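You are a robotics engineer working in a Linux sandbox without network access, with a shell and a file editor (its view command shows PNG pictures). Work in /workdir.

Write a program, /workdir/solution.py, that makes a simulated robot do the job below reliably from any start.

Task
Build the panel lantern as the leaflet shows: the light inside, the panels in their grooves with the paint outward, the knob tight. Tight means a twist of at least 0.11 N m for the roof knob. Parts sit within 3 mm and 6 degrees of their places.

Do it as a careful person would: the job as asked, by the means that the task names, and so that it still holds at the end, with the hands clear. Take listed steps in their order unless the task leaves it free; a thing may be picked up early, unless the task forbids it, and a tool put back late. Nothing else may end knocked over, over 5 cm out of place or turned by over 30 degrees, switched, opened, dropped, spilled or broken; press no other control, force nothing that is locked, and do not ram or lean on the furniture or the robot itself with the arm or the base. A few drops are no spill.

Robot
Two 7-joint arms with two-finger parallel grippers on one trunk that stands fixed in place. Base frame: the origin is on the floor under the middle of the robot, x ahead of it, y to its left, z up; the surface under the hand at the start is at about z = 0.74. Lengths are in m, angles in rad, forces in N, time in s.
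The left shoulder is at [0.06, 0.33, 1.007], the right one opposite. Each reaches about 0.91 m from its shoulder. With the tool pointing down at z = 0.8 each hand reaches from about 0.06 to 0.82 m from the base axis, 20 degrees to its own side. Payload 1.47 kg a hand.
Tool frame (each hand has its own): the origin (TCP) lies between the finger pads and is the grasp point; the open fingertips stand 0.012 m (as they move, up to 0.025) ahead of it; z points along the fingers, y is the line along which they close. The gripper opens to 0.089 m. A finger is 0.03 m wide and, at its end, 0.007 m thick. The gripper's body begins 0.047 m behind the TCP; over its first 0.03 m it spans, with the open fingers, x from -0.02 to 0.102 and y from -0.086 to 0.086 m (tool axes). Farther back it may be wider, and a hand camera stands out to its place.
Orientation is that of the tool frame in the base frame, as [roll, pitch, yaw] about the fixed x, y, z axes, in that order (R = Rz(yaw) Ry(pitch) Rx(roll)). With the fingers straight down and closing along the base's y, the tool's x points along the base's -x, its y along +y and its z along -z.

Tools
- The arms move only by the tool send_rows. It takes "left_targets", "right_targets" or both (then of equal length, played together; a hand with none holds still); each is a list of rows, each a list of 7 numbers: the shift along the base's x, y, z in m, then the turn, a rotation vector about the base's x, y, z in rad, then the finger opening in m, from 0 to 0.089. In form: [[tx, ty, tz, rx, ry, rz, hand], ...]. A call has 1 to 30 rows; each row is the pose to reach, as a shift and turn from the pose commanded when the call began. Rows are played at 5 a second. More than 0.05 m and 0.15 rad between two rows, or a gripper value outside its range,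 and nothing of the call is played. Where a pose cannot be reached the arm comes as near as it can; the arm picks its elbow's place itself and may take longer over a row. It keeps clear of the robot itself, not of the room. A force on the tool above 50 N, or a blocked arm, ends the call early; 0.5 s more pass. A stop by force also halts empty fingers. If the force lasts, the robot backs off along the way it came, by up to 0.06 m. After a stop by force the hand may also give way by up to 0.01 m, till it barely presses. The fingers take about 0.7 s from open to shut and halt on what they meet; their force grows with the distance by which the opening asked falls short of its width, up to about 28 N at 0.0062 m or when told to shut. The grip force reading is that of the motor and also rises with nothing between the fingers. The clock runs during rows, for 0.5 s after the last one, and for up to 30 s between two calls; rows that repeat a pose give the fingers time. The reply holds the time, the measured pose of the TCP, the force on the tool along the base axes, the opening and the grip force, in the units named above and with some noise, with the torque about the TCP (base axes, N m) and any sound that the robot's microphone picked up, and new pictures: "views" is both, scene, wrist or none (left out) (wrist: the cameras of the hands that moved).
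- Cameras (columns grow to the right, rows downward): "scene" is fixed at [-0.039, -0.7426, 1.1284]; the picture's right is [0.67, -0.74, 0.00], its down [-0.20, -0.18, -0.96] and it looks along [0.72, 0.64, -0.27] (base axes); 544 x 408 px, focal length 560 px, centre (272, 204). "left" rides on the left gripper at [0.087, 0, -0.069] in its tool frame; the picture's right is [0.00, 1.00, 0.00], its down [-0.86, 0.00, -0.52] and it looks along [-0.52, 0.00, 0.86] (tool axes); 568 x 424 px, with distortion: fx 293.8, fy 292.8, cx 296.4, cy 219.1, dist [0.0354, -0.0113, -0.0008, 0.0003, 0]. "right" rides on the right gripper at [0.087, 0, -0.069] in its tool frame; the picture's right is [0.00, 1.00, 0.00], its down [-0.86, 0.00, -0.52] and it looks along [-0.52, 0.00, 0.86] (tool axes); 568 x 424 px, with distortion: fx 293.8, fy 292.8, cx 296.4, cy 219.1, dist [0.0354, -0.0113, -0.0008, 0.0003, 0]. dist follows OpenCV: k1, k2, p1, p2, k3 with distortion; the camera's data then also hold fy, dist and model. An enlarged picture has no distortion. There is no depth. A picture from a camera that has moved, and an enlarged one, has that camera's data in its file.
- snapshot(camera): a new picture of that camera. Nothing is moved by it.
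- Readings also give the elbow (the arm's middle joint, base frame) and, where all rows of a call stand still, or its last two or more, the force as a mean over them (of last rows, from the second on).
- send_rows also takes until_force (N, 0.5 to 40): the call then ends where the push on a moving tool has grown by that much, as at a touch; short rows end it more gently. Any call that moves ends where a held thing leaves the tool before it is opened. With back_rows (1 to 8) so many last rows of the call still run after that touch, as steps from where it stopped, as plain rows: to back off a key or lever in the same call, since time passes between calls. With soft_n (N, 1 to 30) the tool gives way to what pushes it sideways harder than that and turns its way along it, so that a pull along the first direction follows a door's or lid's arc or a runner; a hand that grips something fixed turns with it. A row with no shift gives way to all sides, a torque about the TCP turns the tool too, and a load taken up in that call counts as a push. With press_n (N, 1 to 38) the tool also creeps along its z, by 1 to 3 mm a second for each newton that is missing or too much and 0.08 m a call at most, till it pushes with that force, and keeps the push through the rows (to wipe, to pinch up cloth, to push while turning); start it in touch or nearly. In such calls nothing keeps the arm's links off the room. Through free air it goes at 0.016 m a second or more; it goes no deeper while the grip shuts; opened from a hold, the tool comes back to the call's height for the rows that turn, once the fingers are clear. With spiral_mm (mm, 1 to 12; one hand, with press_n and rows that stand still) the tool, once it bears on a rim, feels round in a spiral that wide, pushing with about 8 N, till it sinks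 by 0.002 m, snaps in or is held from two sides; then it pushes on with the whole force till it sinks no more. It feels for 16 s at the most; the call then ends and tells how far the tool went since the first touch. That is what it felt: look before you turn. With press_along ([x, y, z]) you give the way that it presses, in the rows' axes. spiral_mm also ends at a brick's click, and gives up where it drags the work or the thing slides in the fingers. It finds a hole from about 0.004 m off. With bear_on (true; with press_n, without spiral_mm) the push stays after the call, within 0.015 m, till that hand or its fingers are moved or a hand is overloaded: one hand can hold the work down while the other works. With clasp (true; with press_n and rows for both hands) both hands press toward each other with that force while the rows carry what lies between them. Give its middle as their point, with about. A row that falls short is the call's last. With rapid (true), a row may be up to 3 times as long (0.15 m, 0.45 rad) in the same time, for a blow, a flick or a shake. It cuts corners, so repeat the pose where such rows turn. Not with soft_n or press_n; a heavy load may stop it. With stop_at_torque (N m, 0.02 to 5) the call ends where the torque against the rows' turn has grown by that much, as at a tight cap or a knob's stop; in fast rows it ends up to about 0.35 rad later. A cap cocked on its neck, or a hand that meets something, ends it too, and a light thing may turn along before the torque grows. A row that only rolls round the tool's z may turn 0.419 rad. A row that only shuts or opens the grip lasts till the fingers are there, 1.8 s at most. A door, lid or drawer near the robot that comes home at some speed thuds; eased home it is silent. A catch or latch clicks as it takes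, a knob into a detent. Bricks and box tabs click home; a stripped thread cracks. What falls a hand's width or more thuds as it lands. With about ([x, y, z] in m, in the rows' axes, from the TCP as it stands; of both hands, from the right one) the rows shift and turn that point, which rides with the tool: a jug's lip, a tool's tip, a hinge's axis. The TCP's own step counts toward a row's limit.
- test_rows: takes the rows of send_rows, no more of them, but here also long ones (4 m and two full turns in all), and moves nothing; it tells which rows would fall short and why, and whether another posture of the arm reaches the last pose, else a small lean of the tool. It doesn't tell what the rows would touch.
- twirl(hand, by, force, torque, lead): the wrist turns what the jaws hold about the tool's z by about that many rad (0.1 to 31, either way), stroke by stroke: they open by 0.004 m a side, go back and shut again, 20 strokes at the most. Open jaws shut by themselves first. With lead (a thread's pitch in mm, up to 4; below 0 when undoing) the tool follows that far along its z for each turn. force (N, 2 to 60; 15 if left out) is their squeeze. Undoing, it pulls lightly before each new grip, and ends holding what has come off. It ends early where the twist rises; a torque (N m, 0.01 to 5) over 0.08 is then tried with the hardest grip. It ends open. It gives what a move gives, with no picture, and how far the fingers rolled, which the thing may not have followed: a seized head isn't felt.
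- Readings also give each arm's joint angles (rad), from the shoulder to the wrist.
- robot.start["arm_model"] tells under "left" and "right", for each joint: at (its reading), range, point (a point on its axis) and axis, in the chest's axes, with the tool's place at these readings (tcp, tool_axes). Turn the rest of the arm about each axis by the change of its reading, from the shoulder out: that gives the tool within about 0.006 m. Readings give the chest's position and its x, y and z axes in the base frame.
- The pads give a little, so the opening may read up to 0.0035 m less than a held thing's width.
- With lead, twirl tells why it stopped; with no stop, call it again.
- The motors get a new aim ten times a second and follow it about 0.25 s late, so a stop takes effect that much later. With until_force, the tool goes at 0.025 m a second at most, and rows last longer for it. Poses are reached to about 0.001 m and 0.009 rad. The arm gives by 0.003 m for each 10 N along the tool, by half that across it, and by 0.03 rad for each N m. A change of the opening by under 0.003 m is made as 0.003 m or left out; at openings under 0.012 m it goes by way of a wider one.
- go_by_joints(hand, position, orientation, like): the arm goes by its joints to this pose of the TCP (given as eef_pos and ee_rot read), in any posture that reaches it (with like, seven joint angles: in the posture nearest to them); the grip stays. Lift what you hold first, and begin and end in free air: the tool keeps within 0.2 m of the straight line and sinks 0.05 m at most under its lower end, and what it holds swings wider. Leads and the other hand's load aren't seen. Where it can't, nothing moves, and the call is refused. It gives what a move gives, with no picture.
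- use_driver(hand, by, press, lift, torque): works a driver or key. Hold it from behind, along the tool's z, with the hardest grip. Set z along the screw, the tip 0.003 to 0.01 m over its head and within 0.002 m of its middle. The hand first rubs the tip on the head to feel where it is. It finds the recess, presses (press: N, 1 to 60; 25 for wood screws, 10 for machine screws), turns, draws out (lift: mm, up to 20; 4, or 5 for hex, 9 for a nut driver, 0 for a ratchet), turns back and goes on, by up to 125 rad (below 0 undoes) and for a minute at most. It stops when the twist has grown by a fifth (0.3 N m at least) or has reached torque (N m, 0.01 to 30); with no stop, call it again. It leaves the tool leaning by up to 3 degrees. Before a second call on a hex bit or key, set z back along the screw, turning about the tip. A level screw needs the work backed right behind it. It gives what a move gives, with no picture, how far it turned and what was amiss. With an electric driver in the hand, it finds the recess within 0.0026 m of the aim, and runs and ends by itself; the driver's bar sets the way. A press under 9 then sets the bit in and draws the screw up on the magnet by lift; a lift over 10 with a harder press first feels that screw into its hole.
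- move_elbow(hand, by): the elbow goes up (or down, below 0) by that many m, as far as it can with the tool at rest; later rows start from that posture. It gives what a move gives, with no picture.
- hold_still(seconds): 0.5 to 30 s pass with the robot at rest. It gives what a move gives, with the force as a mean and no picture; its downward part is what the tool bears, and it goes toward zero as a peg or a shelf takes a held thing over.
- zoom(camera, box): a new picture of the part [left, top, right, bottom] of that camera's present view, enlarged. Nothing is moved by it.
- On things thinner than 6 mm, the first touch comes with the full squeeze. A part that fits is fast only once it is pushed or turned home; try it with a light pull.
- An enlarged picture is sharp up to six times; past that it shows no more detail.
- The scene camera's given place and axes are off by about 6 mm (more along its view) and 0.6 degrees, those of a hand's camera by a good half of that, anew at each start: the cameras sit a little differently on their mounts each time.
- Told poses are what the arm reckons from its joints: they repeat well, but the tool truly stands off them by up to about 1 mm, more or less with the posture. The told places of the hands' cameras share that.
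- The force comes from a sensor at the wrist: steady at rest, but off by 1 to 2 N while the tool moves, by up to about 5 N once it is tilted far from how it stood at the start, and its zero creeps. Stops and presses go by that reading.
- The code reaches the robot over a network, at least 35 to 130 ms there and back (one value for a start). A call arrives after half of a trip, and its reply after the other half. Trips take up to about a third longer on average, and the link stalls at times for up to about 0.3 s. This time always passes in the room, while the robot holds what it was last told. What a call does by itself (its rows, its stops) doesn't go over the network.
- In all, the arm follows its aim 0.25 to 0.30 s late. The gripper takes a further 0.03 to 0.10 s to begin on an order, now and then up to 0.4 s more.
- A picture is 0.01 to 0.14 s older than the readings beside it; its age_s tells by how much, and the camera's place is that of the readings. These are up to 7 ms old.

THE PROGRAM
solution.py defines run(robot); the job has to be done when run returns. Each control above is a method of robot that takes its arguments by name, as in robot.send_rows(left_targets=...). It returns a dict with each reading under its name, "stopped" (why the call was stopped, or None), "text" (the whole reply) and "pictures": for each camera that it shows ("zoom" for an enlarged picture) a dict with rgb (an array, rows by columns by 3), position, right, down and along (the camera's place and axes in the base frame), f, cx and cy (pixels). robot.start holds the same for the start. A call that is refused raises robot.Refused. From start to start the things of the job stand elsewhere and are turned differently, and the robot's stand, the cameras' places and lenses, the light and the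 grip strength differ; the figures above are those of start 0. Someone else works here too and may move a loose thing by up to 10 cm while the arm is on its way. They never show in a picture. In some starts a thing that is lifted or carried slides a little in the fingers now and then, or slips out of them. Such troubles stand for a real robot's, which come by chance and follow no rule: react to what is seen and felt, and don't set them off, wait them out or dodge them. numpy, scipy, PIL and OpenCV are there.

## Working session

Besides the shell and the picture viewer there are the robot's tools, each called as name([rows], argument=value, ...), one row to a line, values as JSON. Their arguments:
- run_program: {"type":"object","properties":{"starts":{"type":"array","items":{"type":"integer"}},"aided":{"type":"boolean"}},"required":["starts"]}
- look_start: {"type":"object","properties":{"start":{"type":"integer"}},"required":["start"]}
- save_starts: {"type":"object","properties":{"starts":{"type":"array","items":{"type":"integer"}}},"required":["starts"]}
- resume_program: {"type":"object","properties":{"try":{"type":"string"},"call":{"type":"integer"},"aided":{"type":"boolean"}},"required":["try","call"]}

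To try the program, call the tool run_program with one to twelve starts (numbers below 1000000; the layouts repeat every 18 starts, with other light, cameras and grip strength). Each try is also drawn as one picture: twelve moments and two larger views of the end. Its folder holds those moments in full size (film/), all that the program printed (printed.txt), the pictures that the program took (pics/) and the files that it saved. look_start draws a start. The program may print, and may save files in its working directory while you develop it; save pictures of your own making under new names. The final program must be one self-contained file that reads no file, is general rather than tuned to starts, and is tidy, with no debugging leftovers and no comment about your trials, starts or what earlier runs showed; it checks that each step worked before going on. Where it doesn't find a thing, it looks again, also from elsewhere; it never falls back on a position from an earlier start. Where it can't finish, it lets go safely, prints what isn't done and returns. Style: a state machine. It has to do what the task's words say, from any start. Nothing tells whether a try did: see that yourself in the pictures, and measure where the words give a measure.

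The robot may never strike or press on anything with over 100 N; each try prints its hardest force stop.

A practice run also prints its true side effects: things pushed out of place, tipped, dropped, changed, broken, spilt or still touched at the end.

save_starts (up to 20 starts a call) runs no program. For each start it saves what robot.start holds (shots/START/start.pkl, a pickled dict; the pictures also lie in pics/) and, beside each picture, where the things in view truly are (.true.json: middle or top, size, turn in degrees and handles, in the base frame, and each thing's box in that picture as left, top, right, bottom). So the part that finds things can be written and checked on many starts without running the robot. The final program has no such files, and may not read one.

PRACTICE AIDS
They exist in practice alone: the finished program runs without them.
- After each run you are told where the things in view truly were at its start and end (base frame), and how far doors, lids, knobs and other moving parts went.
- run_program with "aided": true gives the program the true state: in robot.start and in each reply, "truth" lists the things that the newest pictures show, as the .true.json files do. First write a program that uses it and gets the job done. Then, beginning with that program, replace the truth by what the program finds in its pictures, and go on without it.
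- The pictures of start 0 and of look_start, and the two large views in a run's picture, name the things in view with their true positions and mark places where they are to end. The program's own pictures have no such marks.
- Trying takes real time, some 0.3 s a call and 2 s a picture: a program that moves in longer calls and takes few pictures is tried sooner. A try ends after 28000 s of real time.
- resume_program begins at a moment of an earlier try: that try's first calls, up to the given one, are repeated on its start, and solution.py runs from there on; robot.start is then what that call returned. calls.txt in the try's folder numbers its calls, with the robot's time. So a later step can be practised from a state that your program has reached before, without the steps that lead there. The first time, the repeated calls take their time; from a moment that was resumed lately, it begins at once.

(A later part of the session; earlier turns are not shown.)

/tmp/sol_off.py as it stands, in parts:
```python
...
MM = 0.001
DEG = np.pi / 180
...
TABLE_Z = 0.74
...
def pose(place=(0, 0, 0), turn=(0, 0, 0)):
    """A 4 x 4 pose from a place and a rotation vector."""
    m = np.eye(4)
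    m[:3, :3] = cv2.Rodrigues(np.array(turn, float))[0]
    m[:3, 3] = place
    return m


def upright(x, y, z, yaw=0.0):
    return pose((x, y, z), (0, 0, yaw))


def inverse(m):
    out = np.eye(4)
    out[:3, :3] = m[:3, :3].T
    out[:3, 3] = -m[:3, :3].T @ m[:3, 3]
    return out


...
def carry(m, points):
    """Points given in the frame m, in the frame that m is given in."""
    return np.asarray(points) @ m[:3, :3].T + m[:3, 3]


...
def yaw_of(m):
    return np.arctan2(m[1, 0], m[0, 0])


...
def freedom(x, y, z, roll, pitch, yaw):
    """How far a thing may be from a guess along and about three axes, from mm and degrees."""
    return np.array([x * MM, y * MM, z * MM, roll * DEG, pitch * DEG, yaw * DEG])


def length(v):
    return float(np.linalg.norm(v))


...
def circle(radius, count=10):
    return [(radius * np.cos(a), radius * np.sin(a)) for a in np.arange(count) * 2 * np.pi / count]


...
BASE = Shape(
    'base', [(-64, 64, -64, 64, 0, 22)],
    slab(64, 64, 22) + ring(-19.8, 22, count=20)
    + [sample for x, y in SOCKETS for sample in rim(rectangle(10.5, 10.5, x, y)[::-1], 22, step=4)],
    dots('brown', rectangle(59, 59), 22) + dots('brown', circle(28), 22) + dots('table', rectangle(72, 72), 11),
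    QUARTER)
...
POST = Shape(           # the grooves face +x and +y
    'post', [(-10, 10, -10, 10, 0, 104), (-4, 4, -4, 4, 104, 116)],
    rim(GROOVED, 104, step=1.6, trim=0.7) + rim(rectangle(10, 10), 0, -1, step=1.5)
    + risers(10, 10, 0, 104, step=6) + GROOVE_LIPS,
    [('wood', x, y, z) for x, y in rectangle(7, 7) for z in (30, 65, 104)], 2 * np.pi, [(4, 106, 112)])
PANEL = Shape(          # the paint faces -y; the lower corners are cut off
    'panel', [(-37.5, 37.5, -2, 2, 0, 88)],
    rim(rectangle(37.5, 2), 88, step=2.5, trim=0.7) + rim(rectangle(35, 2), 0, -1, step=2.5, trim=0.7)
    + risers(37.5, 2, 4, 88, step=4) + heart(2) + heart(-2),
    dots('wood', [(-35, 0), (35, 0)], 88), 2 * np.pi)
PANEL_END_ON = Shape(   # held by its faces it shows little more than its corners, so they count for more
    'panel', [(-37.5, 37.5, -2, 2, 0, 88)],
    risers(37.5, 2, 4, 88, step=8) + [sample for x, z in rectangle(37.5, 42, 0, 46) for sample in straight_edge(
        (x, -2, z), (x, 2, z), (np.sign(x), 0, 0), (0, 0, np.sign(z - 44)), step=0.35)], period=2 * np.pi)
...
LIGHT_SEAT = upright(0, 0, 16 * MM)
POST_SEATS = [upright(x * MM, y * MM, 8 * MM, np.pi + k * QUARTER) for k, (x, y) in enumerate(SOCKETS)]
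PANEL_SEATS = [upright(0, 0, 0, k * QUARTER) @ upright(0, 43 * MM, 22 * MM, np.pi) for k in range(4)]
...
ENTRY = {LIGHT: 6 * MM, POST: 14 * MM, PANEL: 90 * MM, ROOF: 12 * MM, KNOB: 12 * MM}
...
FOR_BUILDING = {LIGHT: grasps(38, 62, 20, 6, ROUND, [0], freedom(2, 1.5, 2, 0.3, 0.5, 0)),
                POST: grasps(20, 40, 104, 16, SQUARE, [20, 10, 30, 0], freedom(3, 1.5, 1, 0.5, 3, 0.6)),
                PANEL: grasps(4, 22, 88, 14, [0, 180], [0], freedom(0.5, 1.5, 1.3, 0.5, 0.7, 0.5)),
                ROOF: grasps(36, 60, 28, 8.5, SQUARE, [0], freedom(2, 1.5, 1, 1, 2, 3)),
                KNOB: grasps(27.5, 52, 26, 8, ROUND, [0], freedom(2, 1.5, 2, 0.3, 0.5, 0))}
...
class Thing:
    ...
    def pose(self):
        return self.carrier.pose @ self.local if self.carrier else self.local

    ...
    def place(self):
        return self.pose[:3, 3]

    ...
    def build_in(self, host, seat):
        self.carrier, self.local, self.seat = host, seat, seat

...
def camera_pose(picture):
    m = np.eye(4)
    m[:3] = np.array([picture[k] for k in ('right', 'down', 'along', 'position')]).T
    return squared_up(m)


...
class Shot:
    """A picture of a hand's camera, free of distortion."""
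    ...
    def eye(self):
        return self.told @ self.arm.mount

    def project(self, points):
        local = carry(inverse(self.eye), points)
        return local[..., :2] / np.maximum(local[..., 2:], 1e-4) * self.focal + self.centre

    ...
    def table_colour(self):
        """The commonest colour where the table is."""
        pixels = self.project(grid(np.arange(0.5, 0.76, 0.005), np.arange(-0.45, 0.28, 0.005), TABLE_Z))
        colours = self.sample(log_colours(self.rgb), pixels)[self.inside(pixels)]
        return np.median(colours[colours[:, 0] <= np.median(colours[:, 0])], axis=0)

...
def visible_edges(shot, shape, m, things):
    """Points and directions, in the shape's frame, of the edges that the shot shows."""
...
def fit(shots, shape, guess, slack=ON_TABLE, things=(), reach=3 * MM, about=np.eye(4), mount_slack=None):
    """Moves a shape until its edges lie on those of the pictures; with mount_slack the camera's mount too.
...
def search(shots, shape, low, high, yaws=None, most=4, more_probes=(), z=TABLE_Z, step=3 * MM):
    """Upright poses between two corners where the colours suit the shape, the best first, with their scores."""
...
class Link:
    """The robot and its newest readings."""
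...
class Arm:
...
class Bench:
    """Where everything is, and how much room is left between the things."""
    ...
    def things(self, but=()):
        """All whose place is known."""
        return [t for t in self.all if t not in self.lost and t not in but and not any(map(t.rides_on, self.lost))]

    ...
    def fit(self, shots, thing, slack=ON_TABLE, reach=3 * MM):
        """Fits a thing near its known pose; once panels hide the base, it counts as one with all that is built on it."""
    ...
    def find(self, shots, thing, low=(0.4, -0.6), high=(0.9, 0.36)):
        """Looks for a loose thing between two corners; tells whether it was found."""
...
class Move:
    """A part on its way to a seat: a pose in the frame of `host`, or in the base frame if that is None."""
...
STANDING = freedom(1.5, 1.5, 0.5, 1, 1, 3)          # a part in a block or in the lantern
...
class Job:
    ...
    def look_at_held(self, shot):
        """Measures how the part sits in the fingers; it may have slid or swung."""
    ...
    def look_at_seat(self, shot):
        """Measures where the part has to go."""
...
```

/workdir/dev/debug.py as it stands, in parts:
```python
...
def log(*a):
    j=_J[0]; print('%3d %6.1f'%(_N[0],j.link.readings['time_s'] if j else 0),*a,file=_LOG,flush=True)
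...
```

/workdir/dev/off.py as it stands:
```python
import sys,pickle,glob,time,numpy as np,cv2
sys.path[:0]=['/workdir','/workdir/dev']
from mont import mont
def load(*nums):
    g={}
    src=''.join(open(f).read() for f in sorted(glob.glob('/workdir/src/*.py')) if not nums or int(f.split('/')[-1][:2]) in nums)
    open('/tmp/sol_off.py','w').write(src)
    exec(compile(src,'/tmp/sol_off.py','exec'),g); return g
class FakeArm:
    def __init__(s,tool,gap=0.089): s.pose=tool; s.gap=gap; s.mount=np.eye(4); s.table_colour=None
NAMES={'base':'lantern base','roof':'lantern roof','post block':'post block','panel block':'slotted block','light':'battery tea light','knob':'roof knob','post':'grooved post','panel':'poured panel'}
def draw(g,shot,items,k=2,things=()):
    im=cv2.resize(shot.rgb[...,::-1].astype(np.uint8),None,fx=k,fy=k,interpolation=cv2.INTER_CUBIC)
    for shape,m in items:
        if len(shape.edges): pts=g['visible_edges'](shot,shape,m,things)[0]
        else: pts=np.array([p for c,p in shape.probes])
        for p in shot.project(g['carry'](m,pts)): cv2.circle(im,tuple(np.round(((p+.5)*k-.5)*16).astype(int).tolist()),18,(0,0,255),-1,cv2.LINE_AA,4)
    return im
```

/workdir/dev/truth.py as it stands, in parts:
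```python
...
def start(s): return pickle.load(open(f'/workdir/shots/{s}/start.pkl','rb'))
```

```bash
cd /workdir; cat dev/off2.py; cat > dev/r200.py <<'EOF'
from off2 import *
g=load(); globals().update({k:v for k,v in g.items() if k[0]!='_'})
import json,pickle,cv2
class R: pass
r=R(); r.start=pickle.load(open('../shots/200/start.pkl','rb')); link=Link(r); arm=Arm(link,'right')
D='../runs/037_start200/pics/'
def shot(n,gap=0.089,kind='zoom'):
    p=json.load(open(D+f'{n:03d}_{kind}.json')); p['rgb']=cv2.imread(D+f'{n:03d}_{kind}.png')[...,::-1]
    m=camera_pose(p)@inverse(arm.camera)
    link.readings=dict(link.readings,right_eef_pos=m[:3,3],right_ee_rot=Rotation.from_matrix(m[:3,:3]).as_euler('xyz'),right_finger_gap=gap)
    return Shot(p,arm)
P=lambda m:'(%.1f %.1f %.1f | %.2f %.2f %.2f)'%(*(m[:3,3]*1000),*np.degrees(Rotation.from_matrix(m[:3,:3]).as_rotvec()))
base=upright(0.643,-0.03,TABLE_Z,-66*DEG); shots=[]
for n in (11,13,16,18,21):
    shots.append(shot(n)); res=fit(shots,BASE,upright(*base[:2,3],TABLE_Z,yaw_of(base)),freedom(10,10,0,0,0,10),[],8*MM,mount_slack=freedom(3,3,4,.6,.6,.6)); base=res.pose
print(res.share,P(arm.mount))
def draw(s,items,k=2):
    im=cv2.resize(s.rgb[...,::-1].astype(np.uint8),None,fx=k,fy=k,interpolation=cv2.INTER_CUBIC)
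    for shape,m,col in items:
        for p in s.project(carry(m,visible_edges(s,shape,m,[])[0])): cv2.circle(im,tuple(np.round(((p+.5)*k-.5)*16).astype(int).tolist()),16,col,-1,cv2.LINE_AA,4)
    return im
if __name__=='__main__':
    grasp=FOR_BUILDING[PANEL]; ims=[]
    for n in (341,343,391,445,487):
        s=shot(n,0.002)
        b=fit([s],BASE,upright(0.589,-0.034,TABLE_Z,-64*DEG),freedom(3,3,.7,0,0,2),[],5*MM)
        for gr in grasp:
            m=s.tool@inverse(gr.tool)
            if m[:3,1]@(0.45,-0.89,0)>0: break
        print(n,'base %.2f %d'%b[1:],P(b.pose),'tool',P(s.tool),'nominal panel in base',P(inverse(b.pose)@m))
        for shape in (PANEL_END_ON,PANEL):
            f=fit([s],shape,m,freedom(4,1.5,4,.5,6,.5),[],4*MM,gr.pads); print('    %.2f %d'%f[1:],P(inverse(m)@f.pose))
        ims.append(draw(s,[(BASE,b.pose,(0,255,0)),(PANEL,m,(0,0,255))]+[(POST,b.pose@q,(255,0,0)) for q in POST_SEATS])[:,440:800])
    cv2.imwrite('/tmp/m.png',np.hstack(ims))
EOF
cd dev; python3 r200.py
```

```text
from off import *
import json
def states(run): return [pickle.loads(s) for s in pickle.load(open(min(glob.glob(f'/workdir/runs/{run}*/states.pkl'),key=len),'rb'))]
def world(g,d):
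    b=g['Bench'](); arms=[]
    for v in d['arms']:
        a=FakeArm(v['aim']); vars(a).update(v); arms.append(a)
    T=b.all+arms; b.lost=set(); b.table=d['table']
    for t,(c,l,lost) in zip(b.all,d['things']):
        t.carrier,t.local=(None if c is None else T[c]),l
        if lost: b.lost.add(t)
    for t,s in zip(b.all,d.get('seats',[])): t.seat=s
    b.fallen={T[i] for i in d.get('fallen',[])}
    return b,arms
def shot(g,run,n,arm,gap=None):
    R=min(glob.glob(f'/workdir/runs/{run}*'),key=len)
    calls=[int(l.split()[0]) for l in open(R+'/calls.txt') if l.split()[-1] in('zoom','snapshot')]
    files=sorted(glob.glob(R+'/pics/*.png'),key=lambda f:int(f.split('/')[-1].split('_')[0]))
    f=files[calls.index(n)-len(calls)]
    p=json.load(open(f[:-3]+'json')); p['rgb']=cv2.imread(f)[...,::-1].copy()
    arm.pose=g['camera_pose'](p)@g['inverse'](arm.camera); arm.gap=arm.opening if gap is None else gap
    return g['Shot'](p,arm)
0.9205219454329775 (-5.7 -0.3 5.9 | 0.20 -0.29 -0.20)
341 base 0.54 107 (589.3 -33.7 740.1 | 0.00 0.00 -62.79) tool (568.6 3.0 968.4 | -174.88 -41.98 0.00) nominal panel in base (-42.3 -1.5 143.7 | -0.09 0.14 -90.22)
    1.00 22 (-0.6 -0.1 -1.6 | 0.04 -1.42 0.01)
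    1.00 30 (0.2 -0.0 -1.5 | 0.09 -1.81 0.04)
343 base 0.50 105 (589.4 -33.8 740.1 | 0.00 0.00 -62.66) tool (570.0 0.8 941.5 | -174.70 -41.25 -1.43) nominal panel in base (-40.0 0.1 116.7 | 0.58 1.00 -90.76)
    0.95 22 (-0.5 -0.1 -1.6 | 0.05 -1.51 0.01)
    1.00 30 (-0.0 -0.0 -1.5 | 0.08 -1.72 0.02)
391 base 0.56 105 (589.0 -34.0 739.9 | 0.00 0.00 -62.85) tool (572.9 1.8 940.8 | -174.54 -42.00 -0.66) nominal panel in base (-39.8 2.7 116.3 | 0.13 0.69 -90.09)
    0.86 22 (-2.4 -0.2 -1.5 | -0.00 -0.07 0.02)
    0.97 30 (-1.0 -0.0 -1.5 | 0.10 -0.79 0.00)
445 base 0.52 105 (589.6 -33.6 739.8 | 0.00 0.00 -62.80) tool (575.4 4.3 941.8 | -174.43 -41.94 -1.26) nominal panel in base (-40.8 6.0 117.3 | 0.42 1.03 -90.16)
    1.00 22 (-4.2 -0.0 -1.2 | 0.09 1.85 0.01)
    1.00 30 (-3.4 0.1 -1.2 | 0.16 1.48 -0.02)
487 base 0.57 105 (589.9 -33.4 740.3 | 0.00 0.00 -63.12) tool (574.4 2.9 942.3 | -174.27 -41.40 -1.24) nominal panel in base (-40.3 4.0 117.3 | 0.25 1.29 -90.15)
    1.00 22 (-3.7 -0.1 -1.9 | 0.10 0.61 0.01)
    1.00 30 (-3.0 -0.0 -2.1 | 0.18 0.30 -0.03)
```

View /tmp/m.png

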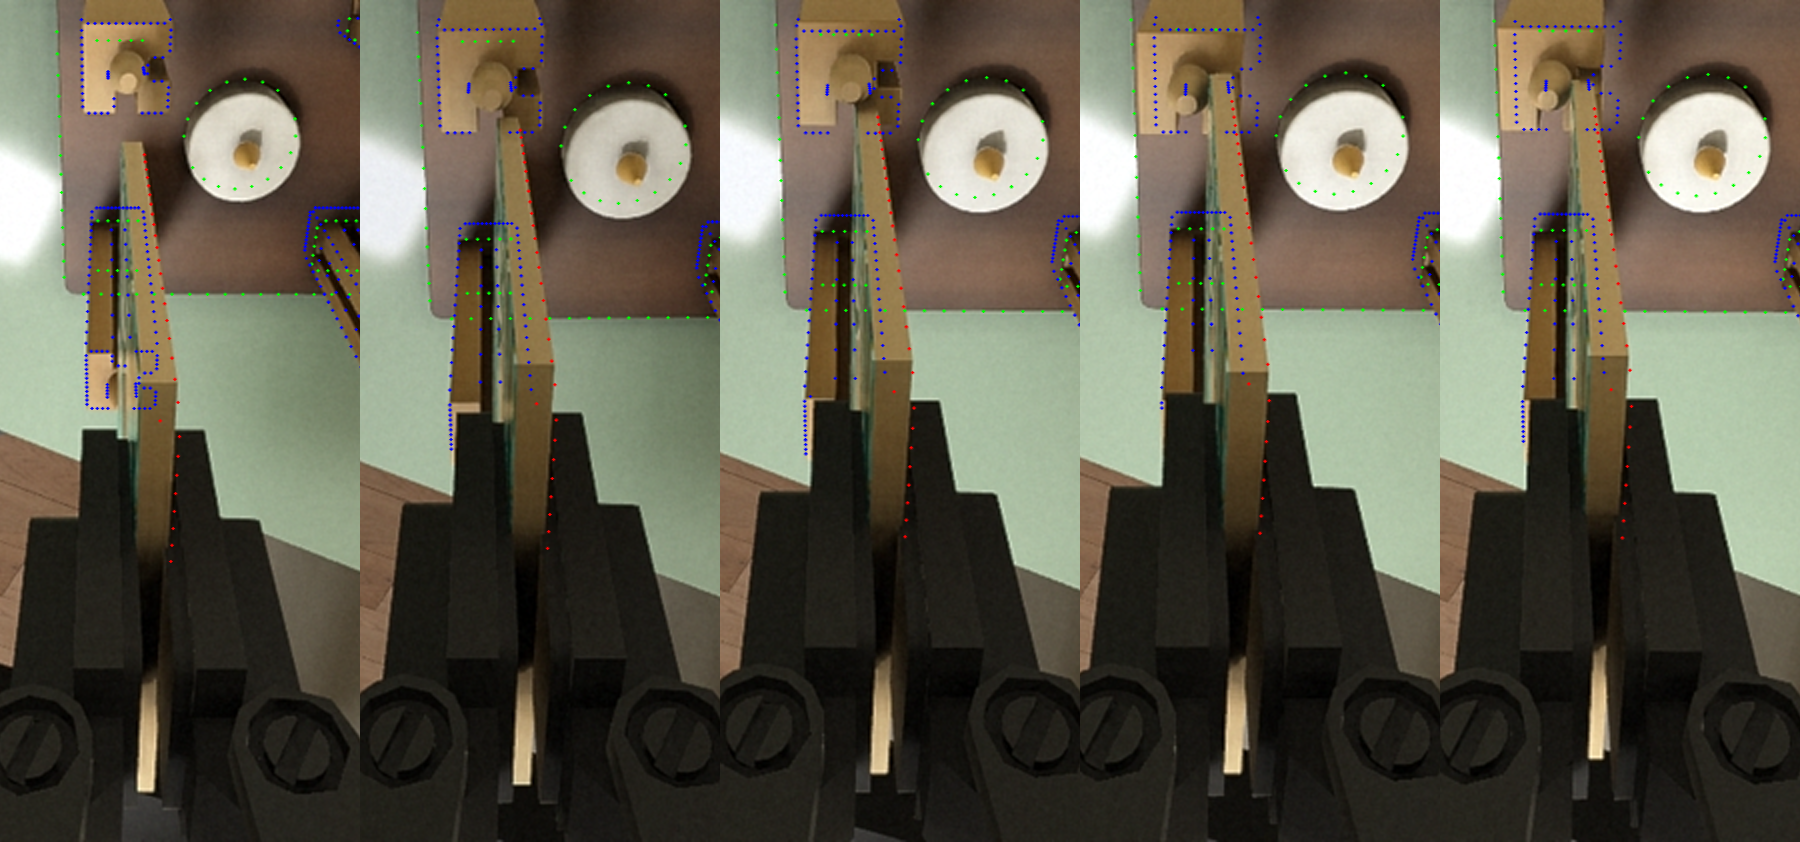

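```bash
cd /workdir; cat > dev/r200b.py <<'EOF'
from r200 import *
j=Job(r); j.arms[1]=arm; j.link=link; b=j.bench; b.lost=set([b.leaflet])
b.base.pose=upright(0.5895,-0.0338,TABLE_Z,-62.8*DEG); b.light.build_in(b.base,LIGHT_SEAT)
for p,q in zip(b.posts,POST_SEATS): p.build_in(b.base,q)
b.panel_block.pose=upright(.632,.125,TABLE_Z,-94*DEG); b.roof.pose=upright(.552,-.272,TABLE_Z,88*DEG); b.knob.pose=upright(.632,-.414,TABLE_Z); b.post_block.pose=upright(.693,-.238,TABLE_Z)
s=shot(327); print('check',b.fit([s],b.base)[1:],P(b.fit([s],b.base).pose),[P(inverse(p.expected)@b.fit([s],p,STANDING,2*MM).pose) for p in b.posts])
s=shot(341,0.002)
gr=[x for x in FOR_BUILDING[PANEL] if (s.tool@inverse(x.tool))[:3,1]@(0.45,-0.89,0)>0][0]
part=b.panels[0]; part.carrier=arm; part.local=inverse(gr.tool)
seat=min(PANEL_SEATS,key=lambda q:length((b.base.pose@q)[:2,3]-part.place[:2]))
j.move=Move(part,arm,gr,b.base,seat,ENTRY[PANEL])
for n in (341,343,361,371,373,391,409,419,433,435,445):
    s=shot(n,0.002); j.look_at_held(s); t=j.look_at_seat(s)
    print(n,'held',P(gr.tool@part.local) if 0 else P(inverse(inverse(gr.tool))@part.local),'base',P(b.base.pose),'seat',P(inverse(b.base.pose@seat)@t))
EOF
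cd dev; python3 r200b.py
```

```text
0.9205219454329775 (-5.7 -0.3 5.9 | 0.20 -0.29 -0.20)
check (0.873015873015873, 63) (589.0 -34.9 739.9 | 0.00 0.00 -62.70) ['(-1.7 -0.1 -0.2 | -0.47 0.39 -0.14)', '(-0.1 -0.0 -0.1 | -0.26 0.35 -0.24)', '(0.6 -1.3 0.0 | 0.13 -0.11 0.36)', '(-1.1 -0.6 -0.0 | 0.11 -0.19 1.06)']
341 held (0.4 0.0 -5.5 | -0.06 -0.52 -0.01) base (589.4 -33.7 740.3 | 0.00 0.00 -62.71) seat (0.3 0.1 0.0 | 0.00 0.00 -0.27)
343 held (0.4 0.1 -5.5 | -0.08 -0.55 -0.01) base (589.4 -33.8 740.1 | 0.00 0.00 -62.69) seat (0.3 0.1 0.0 | 0.00 0.00 -0.26)
361 held (0.4 0.1 -5.4 | -0.05 -0.49 -0.01) base (589.7 -33.8 740.2 | 0.00 0.00 -62.73) seat (0.1 0.2 0.0 | 0.00 0.00 -0.40)
371 held (-0.6 0.0 -5.0 | -0.06 0.20 -0.01) base (589.4 -33.7 740.1 | 0.00 0.00 -62.69) seat (0.5 0.2 0.0 | 0.00 0.00 -0.12)
373 held (-0.6 0.0 -4.9 | -0.06 0.21 -0.01) base (589.8 -33.7 739.9 | 0.00 0.00 -62.75) seat (0.3 0.2 0.0 | 0.00 0.00 -0.08)
391 held (-0.6 0.1 -4.9 | -0.05 0.23 -0.01) base (589.3 -33.9 740.1 | 0.00 0.00 -62.80) seat (-0.3 0.2 0.0 | 0.00 0.00 -0.18)
409 held (-1.0 0.5 -3.1 | 0.21 0.82 -0.02) base (589.7 -33.6 740.1 | 0.00 0.00 -62.86) seat (-0.3 0.2 0.0 | 0.00 0.00 -0.18)
419 held (-1.1 0.6 -2.9 | 0.31 0.89 -0.01) base (589.7 -33.5 740.2 | 0.00 0.00 -62.89) seat (-0.3 0.2 0.0 | 0.00 0.00 -0.18)
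433 held (-3.3 0.3 -3.4 | 0.17 2.28 0.00) base (589.5 -33.7 740.1 | 0.00 0.00 -62.90) seat (0.6 0.1 0.0 | 0.00 0.00 0.05)
435 held (-3.3 0.2 -3.4 | 0.10 2.26 0.00) base (589.7 -33.6 740.2 | 0.00 0.00 -62.93) seat (0.7 -0.4 0.0 | 0.00 0.00 0.77)
445 held (-3.3 0.2 -3.5 | 0.08 2.25 0.00) base (589.8 -33.6 740.0 | 0.00 0.00 -62.95) seat (0.7 -0.4 0.0 | 0.00 0.00 0.77)
```

```bash
cd /workdir; cat > dev/r200c.py <<'EOF'
exec(open('r200b.py').read().split("for n in (341,343,361")[0])
rng=np.random.default_rng(1); mount=arm.mount.copy()
for k in range(24):
    gap=rng.choice([0.0012,0.0019,0.0025,0.003]); arm.mount=mount@pose(rng.normal(size=3)*0.4*MM*(k>7),rng.normal(size=3)*0.07*DEG*(k>7))
    part.local=pose(rng.normal(size=3)*(0.5*MM,0,0.5*MM))@inverse(gr.tool); out=[]
    for n in (341,343,361):
        s=shot(n,gap); j.look_at_held(s); out.append(P(gr.tool@part.local))
    print(gap,*out)
EOF
cd dev; python3 r200c.py
```

```text
0.9205219454329775 (-5.7 -0.3 5.9 | 0.20 -0.29 -0.20)
check (0.873015873015873, 63) (589.0 -34.9 739.9 | 0.00 0.00 -62.70) ['(-1.7 -0.1 -0.2 | -0.47 0.39 -0.14)', '(-0.1 -0.0 -0.1 | -0.26 0.35 -0.24)', '(0.6 -1.3 0.0 | 0.13 -0.11 0.36)', '(-1.1 -0.6 -0.0 | 0.11 -0.19 1.06)']
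0.0019 (0.1 -0.0 -4.5 | -0.04 -0.71 -0.00) (0.2 0.0 -4.6 | -0.05 -0.75 -0.00) (0.1 0.1 -4.4 | -0.02 -0.69 -0.01)
0.0025 (0.3 0.0 -5.3 | -0.06 -0.56 -0.01) (0.4 0.0 -5.4 | -0.08 -0.59 -0.01) (0.3 0.1 -5.2 | -0.05 -0.53 -0.01)
0.0025 (0.4 0.0 -5.6 | -0.06 -0.49 -0.01) (0.4 0.1 -5.7 | -0.09 -0.52 -0.01) (0.4 0.1 -5.5 | -0.06 -0.46 -0.01)
0.0019 (0.2 0.0 -4.8 | -0.05 -0.66 -0.00) (0.2 0.0 -4.9 | -0.06 -0.69 -0.01) (0.2 0.1 -4.7 | -0.03 -0.63 -0.01)
0.0019 (0.3 0.0 -5.3 | -0.06 -0.55 -0.01) (0.4 0.0 -5.4 | -0.08 -0.58 -0.01) (0.3 0.1 -5.2 | -0.05 -0.52 -0.01)
0.0012 (0.1 -0.0 -4.4 | -0.04 -0.74 -0.00) (0.1 0.0 -4.5 | -0.05 -0.77 -0.00) (0.1 0.1 -4.4 | -0.02 -0.71 -0.00)
0.003 (0.2 0.0 -4.7 | -0.05 -0.67 -0.00) (0.2 0.0 -4.8 | -0.06 -0.71 -0.01) (0.2 0.1 -4.6 | -0.03 -0.65 -0.01)
0.003 (0.1 -0.0 -4.5 | -0.04 -0.72 -0.00) (0.2 0.0 -4.6 | -0.05 -0.75 -0.00) (0.1 0.1 -4.4 | -0.02 -0.69 -0.01)
0.0019 (0.4 -0.5 -6.4 | -0.13 -0.24 0.03) (0.4 -0.5 -6.5 | -0.15 -0.28 0.02) (0.4 -0.5 -6.4 | -0.13 -0.22 0.02)
0.003 (0.2 -0.1 -5.1 | -0.01 -0.60 0.01) (0.3 -0.0 -5.2 | -0.01 -0.63 0.00) (0.2 0.0 -5.0 | 0.03 -0.57 0.00)
0.0025 (0.1 -0.1 -5.1 | -0.07 -0.47 -0.00) (0.1 -0.1 -5.2 | -0.09 -0.51 -0.00) (0.1 -0.0 -5.0 | -0.06 -0.45 -0.00)
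0.0012 (-0.3 0.2 -6.3 | -0.10 -0.20 -0.02) (-0.3 0.2 -6.3 | -0.14 -0.23 -0.03) (-0.3 0.2 -6.2 | -0.11 -0.17 -0.03)
0.003 (0.7 0.3 -6.6 | -0.02 -0.38 -0.02) (0.7 0.3 -6.7 | -0.03 -0.41 -0.02) (0.7 0.3 -6.5 | 0.00 -0.35 -0.02)
0.0012 (-0.1 0.9 -6.2 | -0.12 -0.29 -0.07) (-0.0 0.9 -6.3 | -0.17 -0.33 -0.08) (-0.1 0.9 -6.1 | -0.15 -0.25 -0.08)
0.0012 (0.5 -0.0 -6.3 | -0.11 -0.38 -0.01) (0.5 -0.0 -6.4 | -0.14 -0.42 -0.01) (0.4 0.0 -6.3 | -0.12 -0.36 -0.01)
0.003 (0.7 0.1 -5.7 | -0.05 -0.42 -0.01) (0.7 0.1 -5.8 | -0.07 -0.45 -0.02) (0.6 0.2 -5.6 | -0.04 -0.39 -0.02)
0.0025 (0.6 -0.4 -5.4 | -0.10 -0.71 0.02) (0.7 -0.4 -5.5 | -0.12 -0.74 0.02) (0.6 -0.3 -5.4 | -0.10 -0.69 0.02)
0.003 (0.5 0.1 -5.8 | 0.02 -0.46 -0.01) (0.5 0.2 -5.9 | 0.03 -0.48 -0.01) (0.5 0.2 -5.7 | 0.07 -0.42 -0.01)
0.0019 (-0.2 -0.1 -4.6 | -0.11 -0.54 0.00) (-0.1 -0.1 -4.7 | -0.13 -0.58 -0.00) (-0.2 -0.1 -4.5 | -0.11 -0.52 -0.00)
0.0019 (0.3 -0.2 -6.0 | -0.11 -0.60 0.00) (0.3 -0.2 -6.1 | -0.14 -0.64 -0.00) (0.3 -0.1 -6.0 | -0.12 -0.58 -0.00)
0.0019 (0.1 0.3 -4.0 | -0.09 -0.58 -0.03) (0.1 0.3 -4.1 | -0.12 -0.63 -0.03) (0.1 0.3 -3.9 | -0.10 -0.57 -0.03)
0.0012 (0.9 0.6 -5.0 | -0.09 -0.44 -0.05) (0.9 0.6 -5.1 | -0.12 -0.47 -0.06) (0.8 0.7 -4.9 | -0.10 -0.41 -0.06)
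0.0025 (0.3 0.2 -5.9 | -0.10 -0.46 -0.02) (0.4 0.2 -6.0 | -0.14 -0.50 -0.03) (0.3 0.2 -5.8 | -0.11 -0.44 -0.03)
0.003 (0.5 0.0 -5.9 | -0.09 -0.50 -0.01) (0.6 0.0 -6.0 | -0.11 -0.53 -0.01) (0.5 0.1 -5.8 | -0.09 -0.47 -0.01)
```

```bash
cd /workdir; cat > dev/r200d.py <<'EOF'
from r200 import *
import r200
good=arm.mount.copy(); arm.mount=np.eye(4); b=Bench()
s=shot(7,kind='right'); arm.table_colour=s.table_colour(); print(b.find([s],b.base),P(b.base.pose)); shots=[]
for n in (11,13,16,18,21):
    shots.append(shot(n)); res=fit(shots,BASE,upright(*b.base.place[:2],TABLE_Z,yaw_of(b.base.pose)),freedom(10,10,0,0,0,10),b.things([b.base]),8*MM,mount_slack=freedom(3,3,4,.6,.6,.6)); b.base.pose=res.pose
    print('%.2f'%res.share,P(arm.mount),P(res.pose))
EOF
cd dev; python3 r200d.py; cd ..; R=runs/037_start200/pics; python3 - <<'EOF'
import json,glob,numpy as np
for f in sorted(glob.glob('/workdir/runs/037_start200/pics/*.json')):
    n=int(f.split('/')[-1][:3])
    if 300<n<346: j=json.load(open(f)); print(n,j['position'],j['right'])
EOF
sed -n 286,335p runs/037_start200/calls.txt | tr '\n' ';'
```

```text
0.9205219454329775 (-5.7 -0.3 5.9 | 0.20 -0.29 -0.20)
True (641.7 -36.2 741.2 | 0.00 0.00 24.08)
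0.99 (-0.1 -0.1 5.9 | 0.15 -0.11 -0.01) (644.8 -36.4 740.0 | 0.00 0.00 24.02)
0.99 (-5.9 -0.3 6.0 | 0.21 -0.21 -0.04) (642.5 -30.7 740.0 | 0.00 0.00 24.04)
0.96 (-6.2 0.3 6.0 | 0.32 -0.23 0.29) (642.2 -30.5 740.0 | 0.00 0.00 23.73)
0.95 (-6.8 0.1 5.9 | 0.26 -0.06 0.17) (642.2 -30.5 740.0 | 0.00 0.00 23.86)
0.92 (-5.7 -0.3 5.9 | 0.20 -0.29 -0.20) (642.3 -30.4 740.0 | 0.00 0.00 24.20)
302 [0.5902, -0.0336, 1.0205] [0.4894, -0.8721, 0.0006]
304 [0.7252, -0.2083, 1.0369] [0.1829, -0.9832, -0.0035]
305 [0.7252, -0.2081, 1.037] [0.183, -0.9831, -0.0035]
308 [0.7754, -0.2092, 0.9782] [-0.0096, -1.0, -0.0006]
314 [0.6207, -0.0058, 1.0726] [0.8877, 0.4603, 0.0001]
316 [0.6218, -0.0053, 0.9579] [0.8881, 0.4595, 0.0003]
319 [0.6214, -0.0044, 0.9562] [0.8882, 0.4595, 0.0017]
327 [0.5913, -0.0331, 1.0199] [0.4877, -0.873, -0.0048]
330 [0.4665, 0.1354, 1.0209] [-0.4315, -0.9021, 0.0089]
331 [0.4665, 0.1355, 1.021] [-0.4311, -0.9023, 0.0093]
336 [0.568, 0.2153, 0.9409] [0.9964, -0.0822, 0.0202]
341 [0.6464, 0.0423, 1.0371] [0.4537, -0.8911, -0.0031]
343 [0.6471, 0.0389, 1.0116] [0.4471, -0.8945, -0.0052]
286 398.8 s send_rows;287 400.2 s send_rows;288 403.8 s send_rows;289 403.8 s zoom;290 407.3 s send_rows;291 410.1 s send_rows;292 410.2 s zoom;293 410.3 s zoom;294 413.2 s send_rows;295 417.6 s send_rows;296 419.8 s send_rows;297 419.9 s zoom;298 422.2 s send_rows;299 423.4 s send_rows;300 424.7 s send_rows;301 427.9 s send_rows;302 428.0 s zoom;303 430.1 s send_rows;304 430.2 s zoom;305 431.9 s send_rows;306 433.0 s send_rows;307 434.2 s send_rows;308 435.4 s send_rows;309 436.6 s send_rows;310 437.8 s send_rows;311 439.0 s send_rows;312 440.2 s send_rows;313 441.4 s send_rows;314 442.6 s send_rows;315 443.8 s send_rows;316 445.0 s send_rows;317 446.2 s send_rows;318 447.4 s send_rows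;319 448.6 s send_rows;320 449.8 s send_rows;321 449.8 s zoom;322 451.4 s send_rows;323 452.4 s move_elbow;324 453.4 s send_rows;325 454.5 s send_rows;326 455.3 s send_rows;327 457.7 s send_rows;328 458.9 s go_by_joints;329 459.9 s send_rows;330 462.5 s send_rows;331 462.6 s zoom;332 464.3 s send_rows;333 464.4 s zoom;334 465.9 s send_rows;335 467.1 s send_rows;
```

```bash
cd /workdir; cat > solution.py <<'EOF'
import numpy as np
from scipy.spatial.transform import Rotation as R
def run(robot):
    def show(r): print(r['right_eef_pos'],r['right_ee_rot'],r['right_joint angles'],r['right_elbow'],r['right_contact_force'],r['right_ft_torque'],r['right_finger_gap'],r.get('stopped'))
    s=robot.start
    try: show(s); print(s['left_eef_pos'],s['left_elbow'])
    except Exception as e: print(e)
    w=np.array([-0.457,0.889,0])
    print(robot.test_rows(right_targets=[[*(w*d),0,0,0,0] for d in (0.002,0.004,0.006,0.01)])['text'][:600])
    for d in (0,0.002,0.002,0.002,-0.006,-0.004):
        r=robot.send_rows(right_targets=[[*map(float,w*d),0,0,0,0]]*2); show(r)
    print(r['text'][:900])
EOF
python3 -c "
import pickle; s=pickle.load(open('shots/200/start.pkl','rb')); print(s['arm_model']['right']['range'])"
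```

```text
[[-3.05433, 3.05433], [-2.02458, 2.05949], [-3.05433, 3.05433], [-0.05236, 3.15905], [-3.05433, 3.05433], [-1.65806, 3.10669], [-3.05433, 3.05433]]
```

resume_program(try="037_start200", call=320)

```text
start 200: the program ran to its end; ended at 456 s after 7 calls; force stops 0; side effects: lantern panel is still touched; picture: runs/040_start200/film.png
truly, at the start (base frame, m): lantern base middle [0.643, -0.03, 0.751], turned -66.0 degrees; battery tea light middle [0.625, 0.255, 0.758], turned 122.0 degrees; grooved post middle [0.663, -0.207, 0.806], turned -91.0 degrees; grooved post middle [0.662, -0.267, 0.806], turned 89.0 degrees; grooved post middle [0.723, -0.208, 0.806], turned -1.0 degrees; grooved post middle [0.722, -0.268, 0.806], turned 179.0 degrees; poured panel middle [0.564, 0.13, 0.792], turned -94.0 degrees; poured panel middle [0.611, 0.127, 0.792], turned -94.0 degrees; poured panel middle [0.654, 0.124, 0.792], turned -94.0 degrees; poured panel middle [0.701, 0.121, 0.792], turned -94.0 degrees; lantern roof middle [0.552, -0.272, 0.76], turned 88.0 degrees; roof knob middle [0.632, -0.414, 0.754], turned 172.0 degrees; slotted block middle [0.632, 0.125, 0.751], turned -94.0 degrees; lantern leaflet middle [0.869, 0.018, 0.873], turned -93.0 degrees
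truly, at the end (base frame, m): lantern base middle [0.59, -0.034, 0.751], turned -63.0 degrees; battery tea light middle [0.589, -0.034, 0.774], turned 88.0 degrees; grooved post middle [0.532, -0.017, 0.806], turned -63.0 degrees; grooved post middle [0.609, 0.022, 0.806], turned -153.0 degrees; grooved post middle [0.648, -0.053, 0.806], turned 118.0 degrees; grooved post middle [0.571, -0.092, 0.806], turned 27.0 degrees; poured panel middle [0.573, -0.002, 0.896], turned -153.0 degrees; poured panel middle [0.61, 0.127, 0.792], turned -94.0 degrees; poured panel middle [0.655, 0.124, 0.792], turned -94.0 degrees; poured panel middle [0.7, 0.121, 0.792], turned -94.0 degrees; lantern roof middle [0.552, -0.272, 0.76], turned 88.0 degrees; roof knob middle [0.632, -0.414, 0.754], turned 172.0 degrees; slotted block middle [0.632, 0.125, 0.751], turned -94.0 degrees; lantern leaflet middle [0.869, 0.018, 0.873], turned -93.0 degrees; post block middle [0.692, -0.238, 0.752], turned -91.0 degrees
[0.5712, 0.0006, 0.9411] [-3.138, -0.012, 0.47] [1.025, 0.557, -0.604, 1.457, 0.33, 1.215, -0.091] [0.1851, -0.1819, 1.2331] [-0.5, -0.3, 6.6] [-0.01, -0.1, -0.01] 0.004 None
[0.3787, 0.4198, 1.08] [-0.155, 0.3571, 1.2111]
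every row is in reach
[0.5712, 0.0006, 0.9411] [-3.138, -0.012, 0.47] [1.025, 0.557, -0.604, 1.457, 0.33, 1.216, -0.091] [0.1851, -0.1819, 1.2331] [-0.8, -0.6, 6.8] [0.05, -0.14, -0.01] 0.004 None
[0.5704, 0.0015, 0.9412] [-3.14, -0.012, 0.468] [1.026, 0.559, -0.604, 1.456, 0.328, 1.216, -0.086] [0.1851, -0.1811, 1.2331] [-0.1, -1.1, 6.6] [0.01, -0.12, -0.01] 0.004 None
[0.5696, 0.0035, 0.9413] [3.142, -0.012, 0.468] [1.028, 0.56, -0.604, 1.454, 0.328, 1.218, -0.082] [0.1849, -0.181, 1.232] [0.1, -1.2, 7.0] [-0.02, -0.13, -0.02] 0.004 None
[0.5696, 0.0054, 0.9413] [3.142, -0.012, 0.468] [1.028, 0.564, -0.602, 1.447, 0.328, 1.22, -0.079] [0.1851, -0.1799, 1.2319] [-0.3, -1.7, 8.5] [-0.03, -0.11, -0.02] 0.004 None
[0.5712, 0.0008, 0.9409] [-3.138, -0.012, 0.469] [1.021, 0.559, -0.6, 1.454, 0.33, 1.216, -0.089] [0.1859, -0.182, 1.2329] [-0.4, -0.4, 6.7] [0.01, -0.06, -0.01] 0.004 None
[0.5726, -0.0023, 0.9409] [-3.135, -0.01, 0.471] [1.014, 0.555, -0.6, 1.457, 0.33, 1.216, -0.098] [0.186, -0.183, 1.2331] [-0.2, 0.2, 6.6] [0.09, -0.01, 0.0] 0.004 None
time_s: 455.9
left_eef_pos: [0.3787, 0.4198, 1.08]
left_ee_rot: [3.14, -0.529, -0.002]
left_contact_force: [0.0, 0.1, 0.3]
left_ft_torque: [-0.02, -0.01, 0.01]
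left_finger_gap: 0.0521
left_grasp_force: 0.0
left_joint angles: [0.052, -0.983, -0.309, 2.623, -0.19, 0.956, -0.126]
left_elbow: [-0.155, 0.3571, 1.2111]
right_eef_pos: [0.5726, -0.0023, 0.9409]
right_ee_rot: [-3.135, -0.01, 0.471]
right_contact_force: [-0.2, 0.2, 6.6]
right_ft_torque: [0.09, -0.01, 0.0]
right_finger_gap: 0.004
right_grasp_force: 22.5
right_joint angles: [1.014, 0.555, -0.6, 1.457, 0.33, 1.216, -0.098]
right_elbow: [0.186, -0.183, 1.2331]
right joints allow a turn about the tool's z of: [3.491, -3.142]
chest position: [-0.0001, 0.0001, 1.0071]
chest axes: [[1.0, 0.0, 0.0001], [0.0, 1.0, 0.0], [-0.0001, 0.0, 1.0]]
```

```bash
cd /workdir; cat > dev/t19.py <<'EOF'
import re,glob,numpy as np
rows=[]
for f in sorted(glob.glob('/workdir/runs/0[23][278]_*/log.txt')):
    st=None
    for l in open(f):
        w=l.split()
        if len(w)>2 and w[2].isupper() and w[2] not in('LOCATE','PAINT','PLAN','SOUND') and w[2].isalpha():
            if st and st['d']: rows.append(st)
            st=dict(f=f.split('/')[3],n=w[0],what=' '.join(w[3:]),base=None,last=lastF,d=[],next=None) if w[2]=='ALIGN' else None
        m=re.search(r'F \[([^\]]*)\]',l)
        if m:
            lastF=np.array(m.group(1).split(),float)
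            if st and st['base'] is not None and 'until' not in l and int(w[4])<=4 if w[2]=='send' else False: st['d'].append(lastF-st['base'])
        if st and st['base'] is None and len(w)>2 and w[2]=='fit': st['base']=lastF
        if 'lastF' not in dir(): lastF=np.zeros(3)
mx=np.array([max(d[2] for d in r['d']) for r in rows]); print(len(rows),np.histogram(mx,[-5,-1,0,.5,.75,1,1.25,1.5,2,3,5,50]))
for r,m in zip(rows,mx):
    if m>1.0: print(r['f'],r['n'],r['what'],np.round([d[2] for d in r['d']],1)[:14].tolist())
EOF
sed -i 's/^rows=\[\]/rows=[]; lastF=np.zeros(3)/' dev/t19.py; python3 dev/t19.py | cut -c1-190
```

```text
478 (array([  0,  40, 360,  67,   7,   1,   0,   2,   1,   0,   0]), array([-5.  , -1.  ,  0.  ,  0.5 ,  0.75,  1.  ,  1.25,  1.5 ,  2.  ,
        3.  ,  5.  , 50.  ]))
032_start111 229 post 1 left post try 0 [0.0, 0.0, 0.0, 0.0, 0.1, -0.2, -0.1, -0.1, -0.1, -0.4, 0.3, -0.1, 0.2, -0.1]
032_start113 686 panel 4 left panel try 0 [2.0, 2.2, 0.1]
032_start114 386 panel 4 left panel try 0 [1.0, 1.6, -0.3]
```

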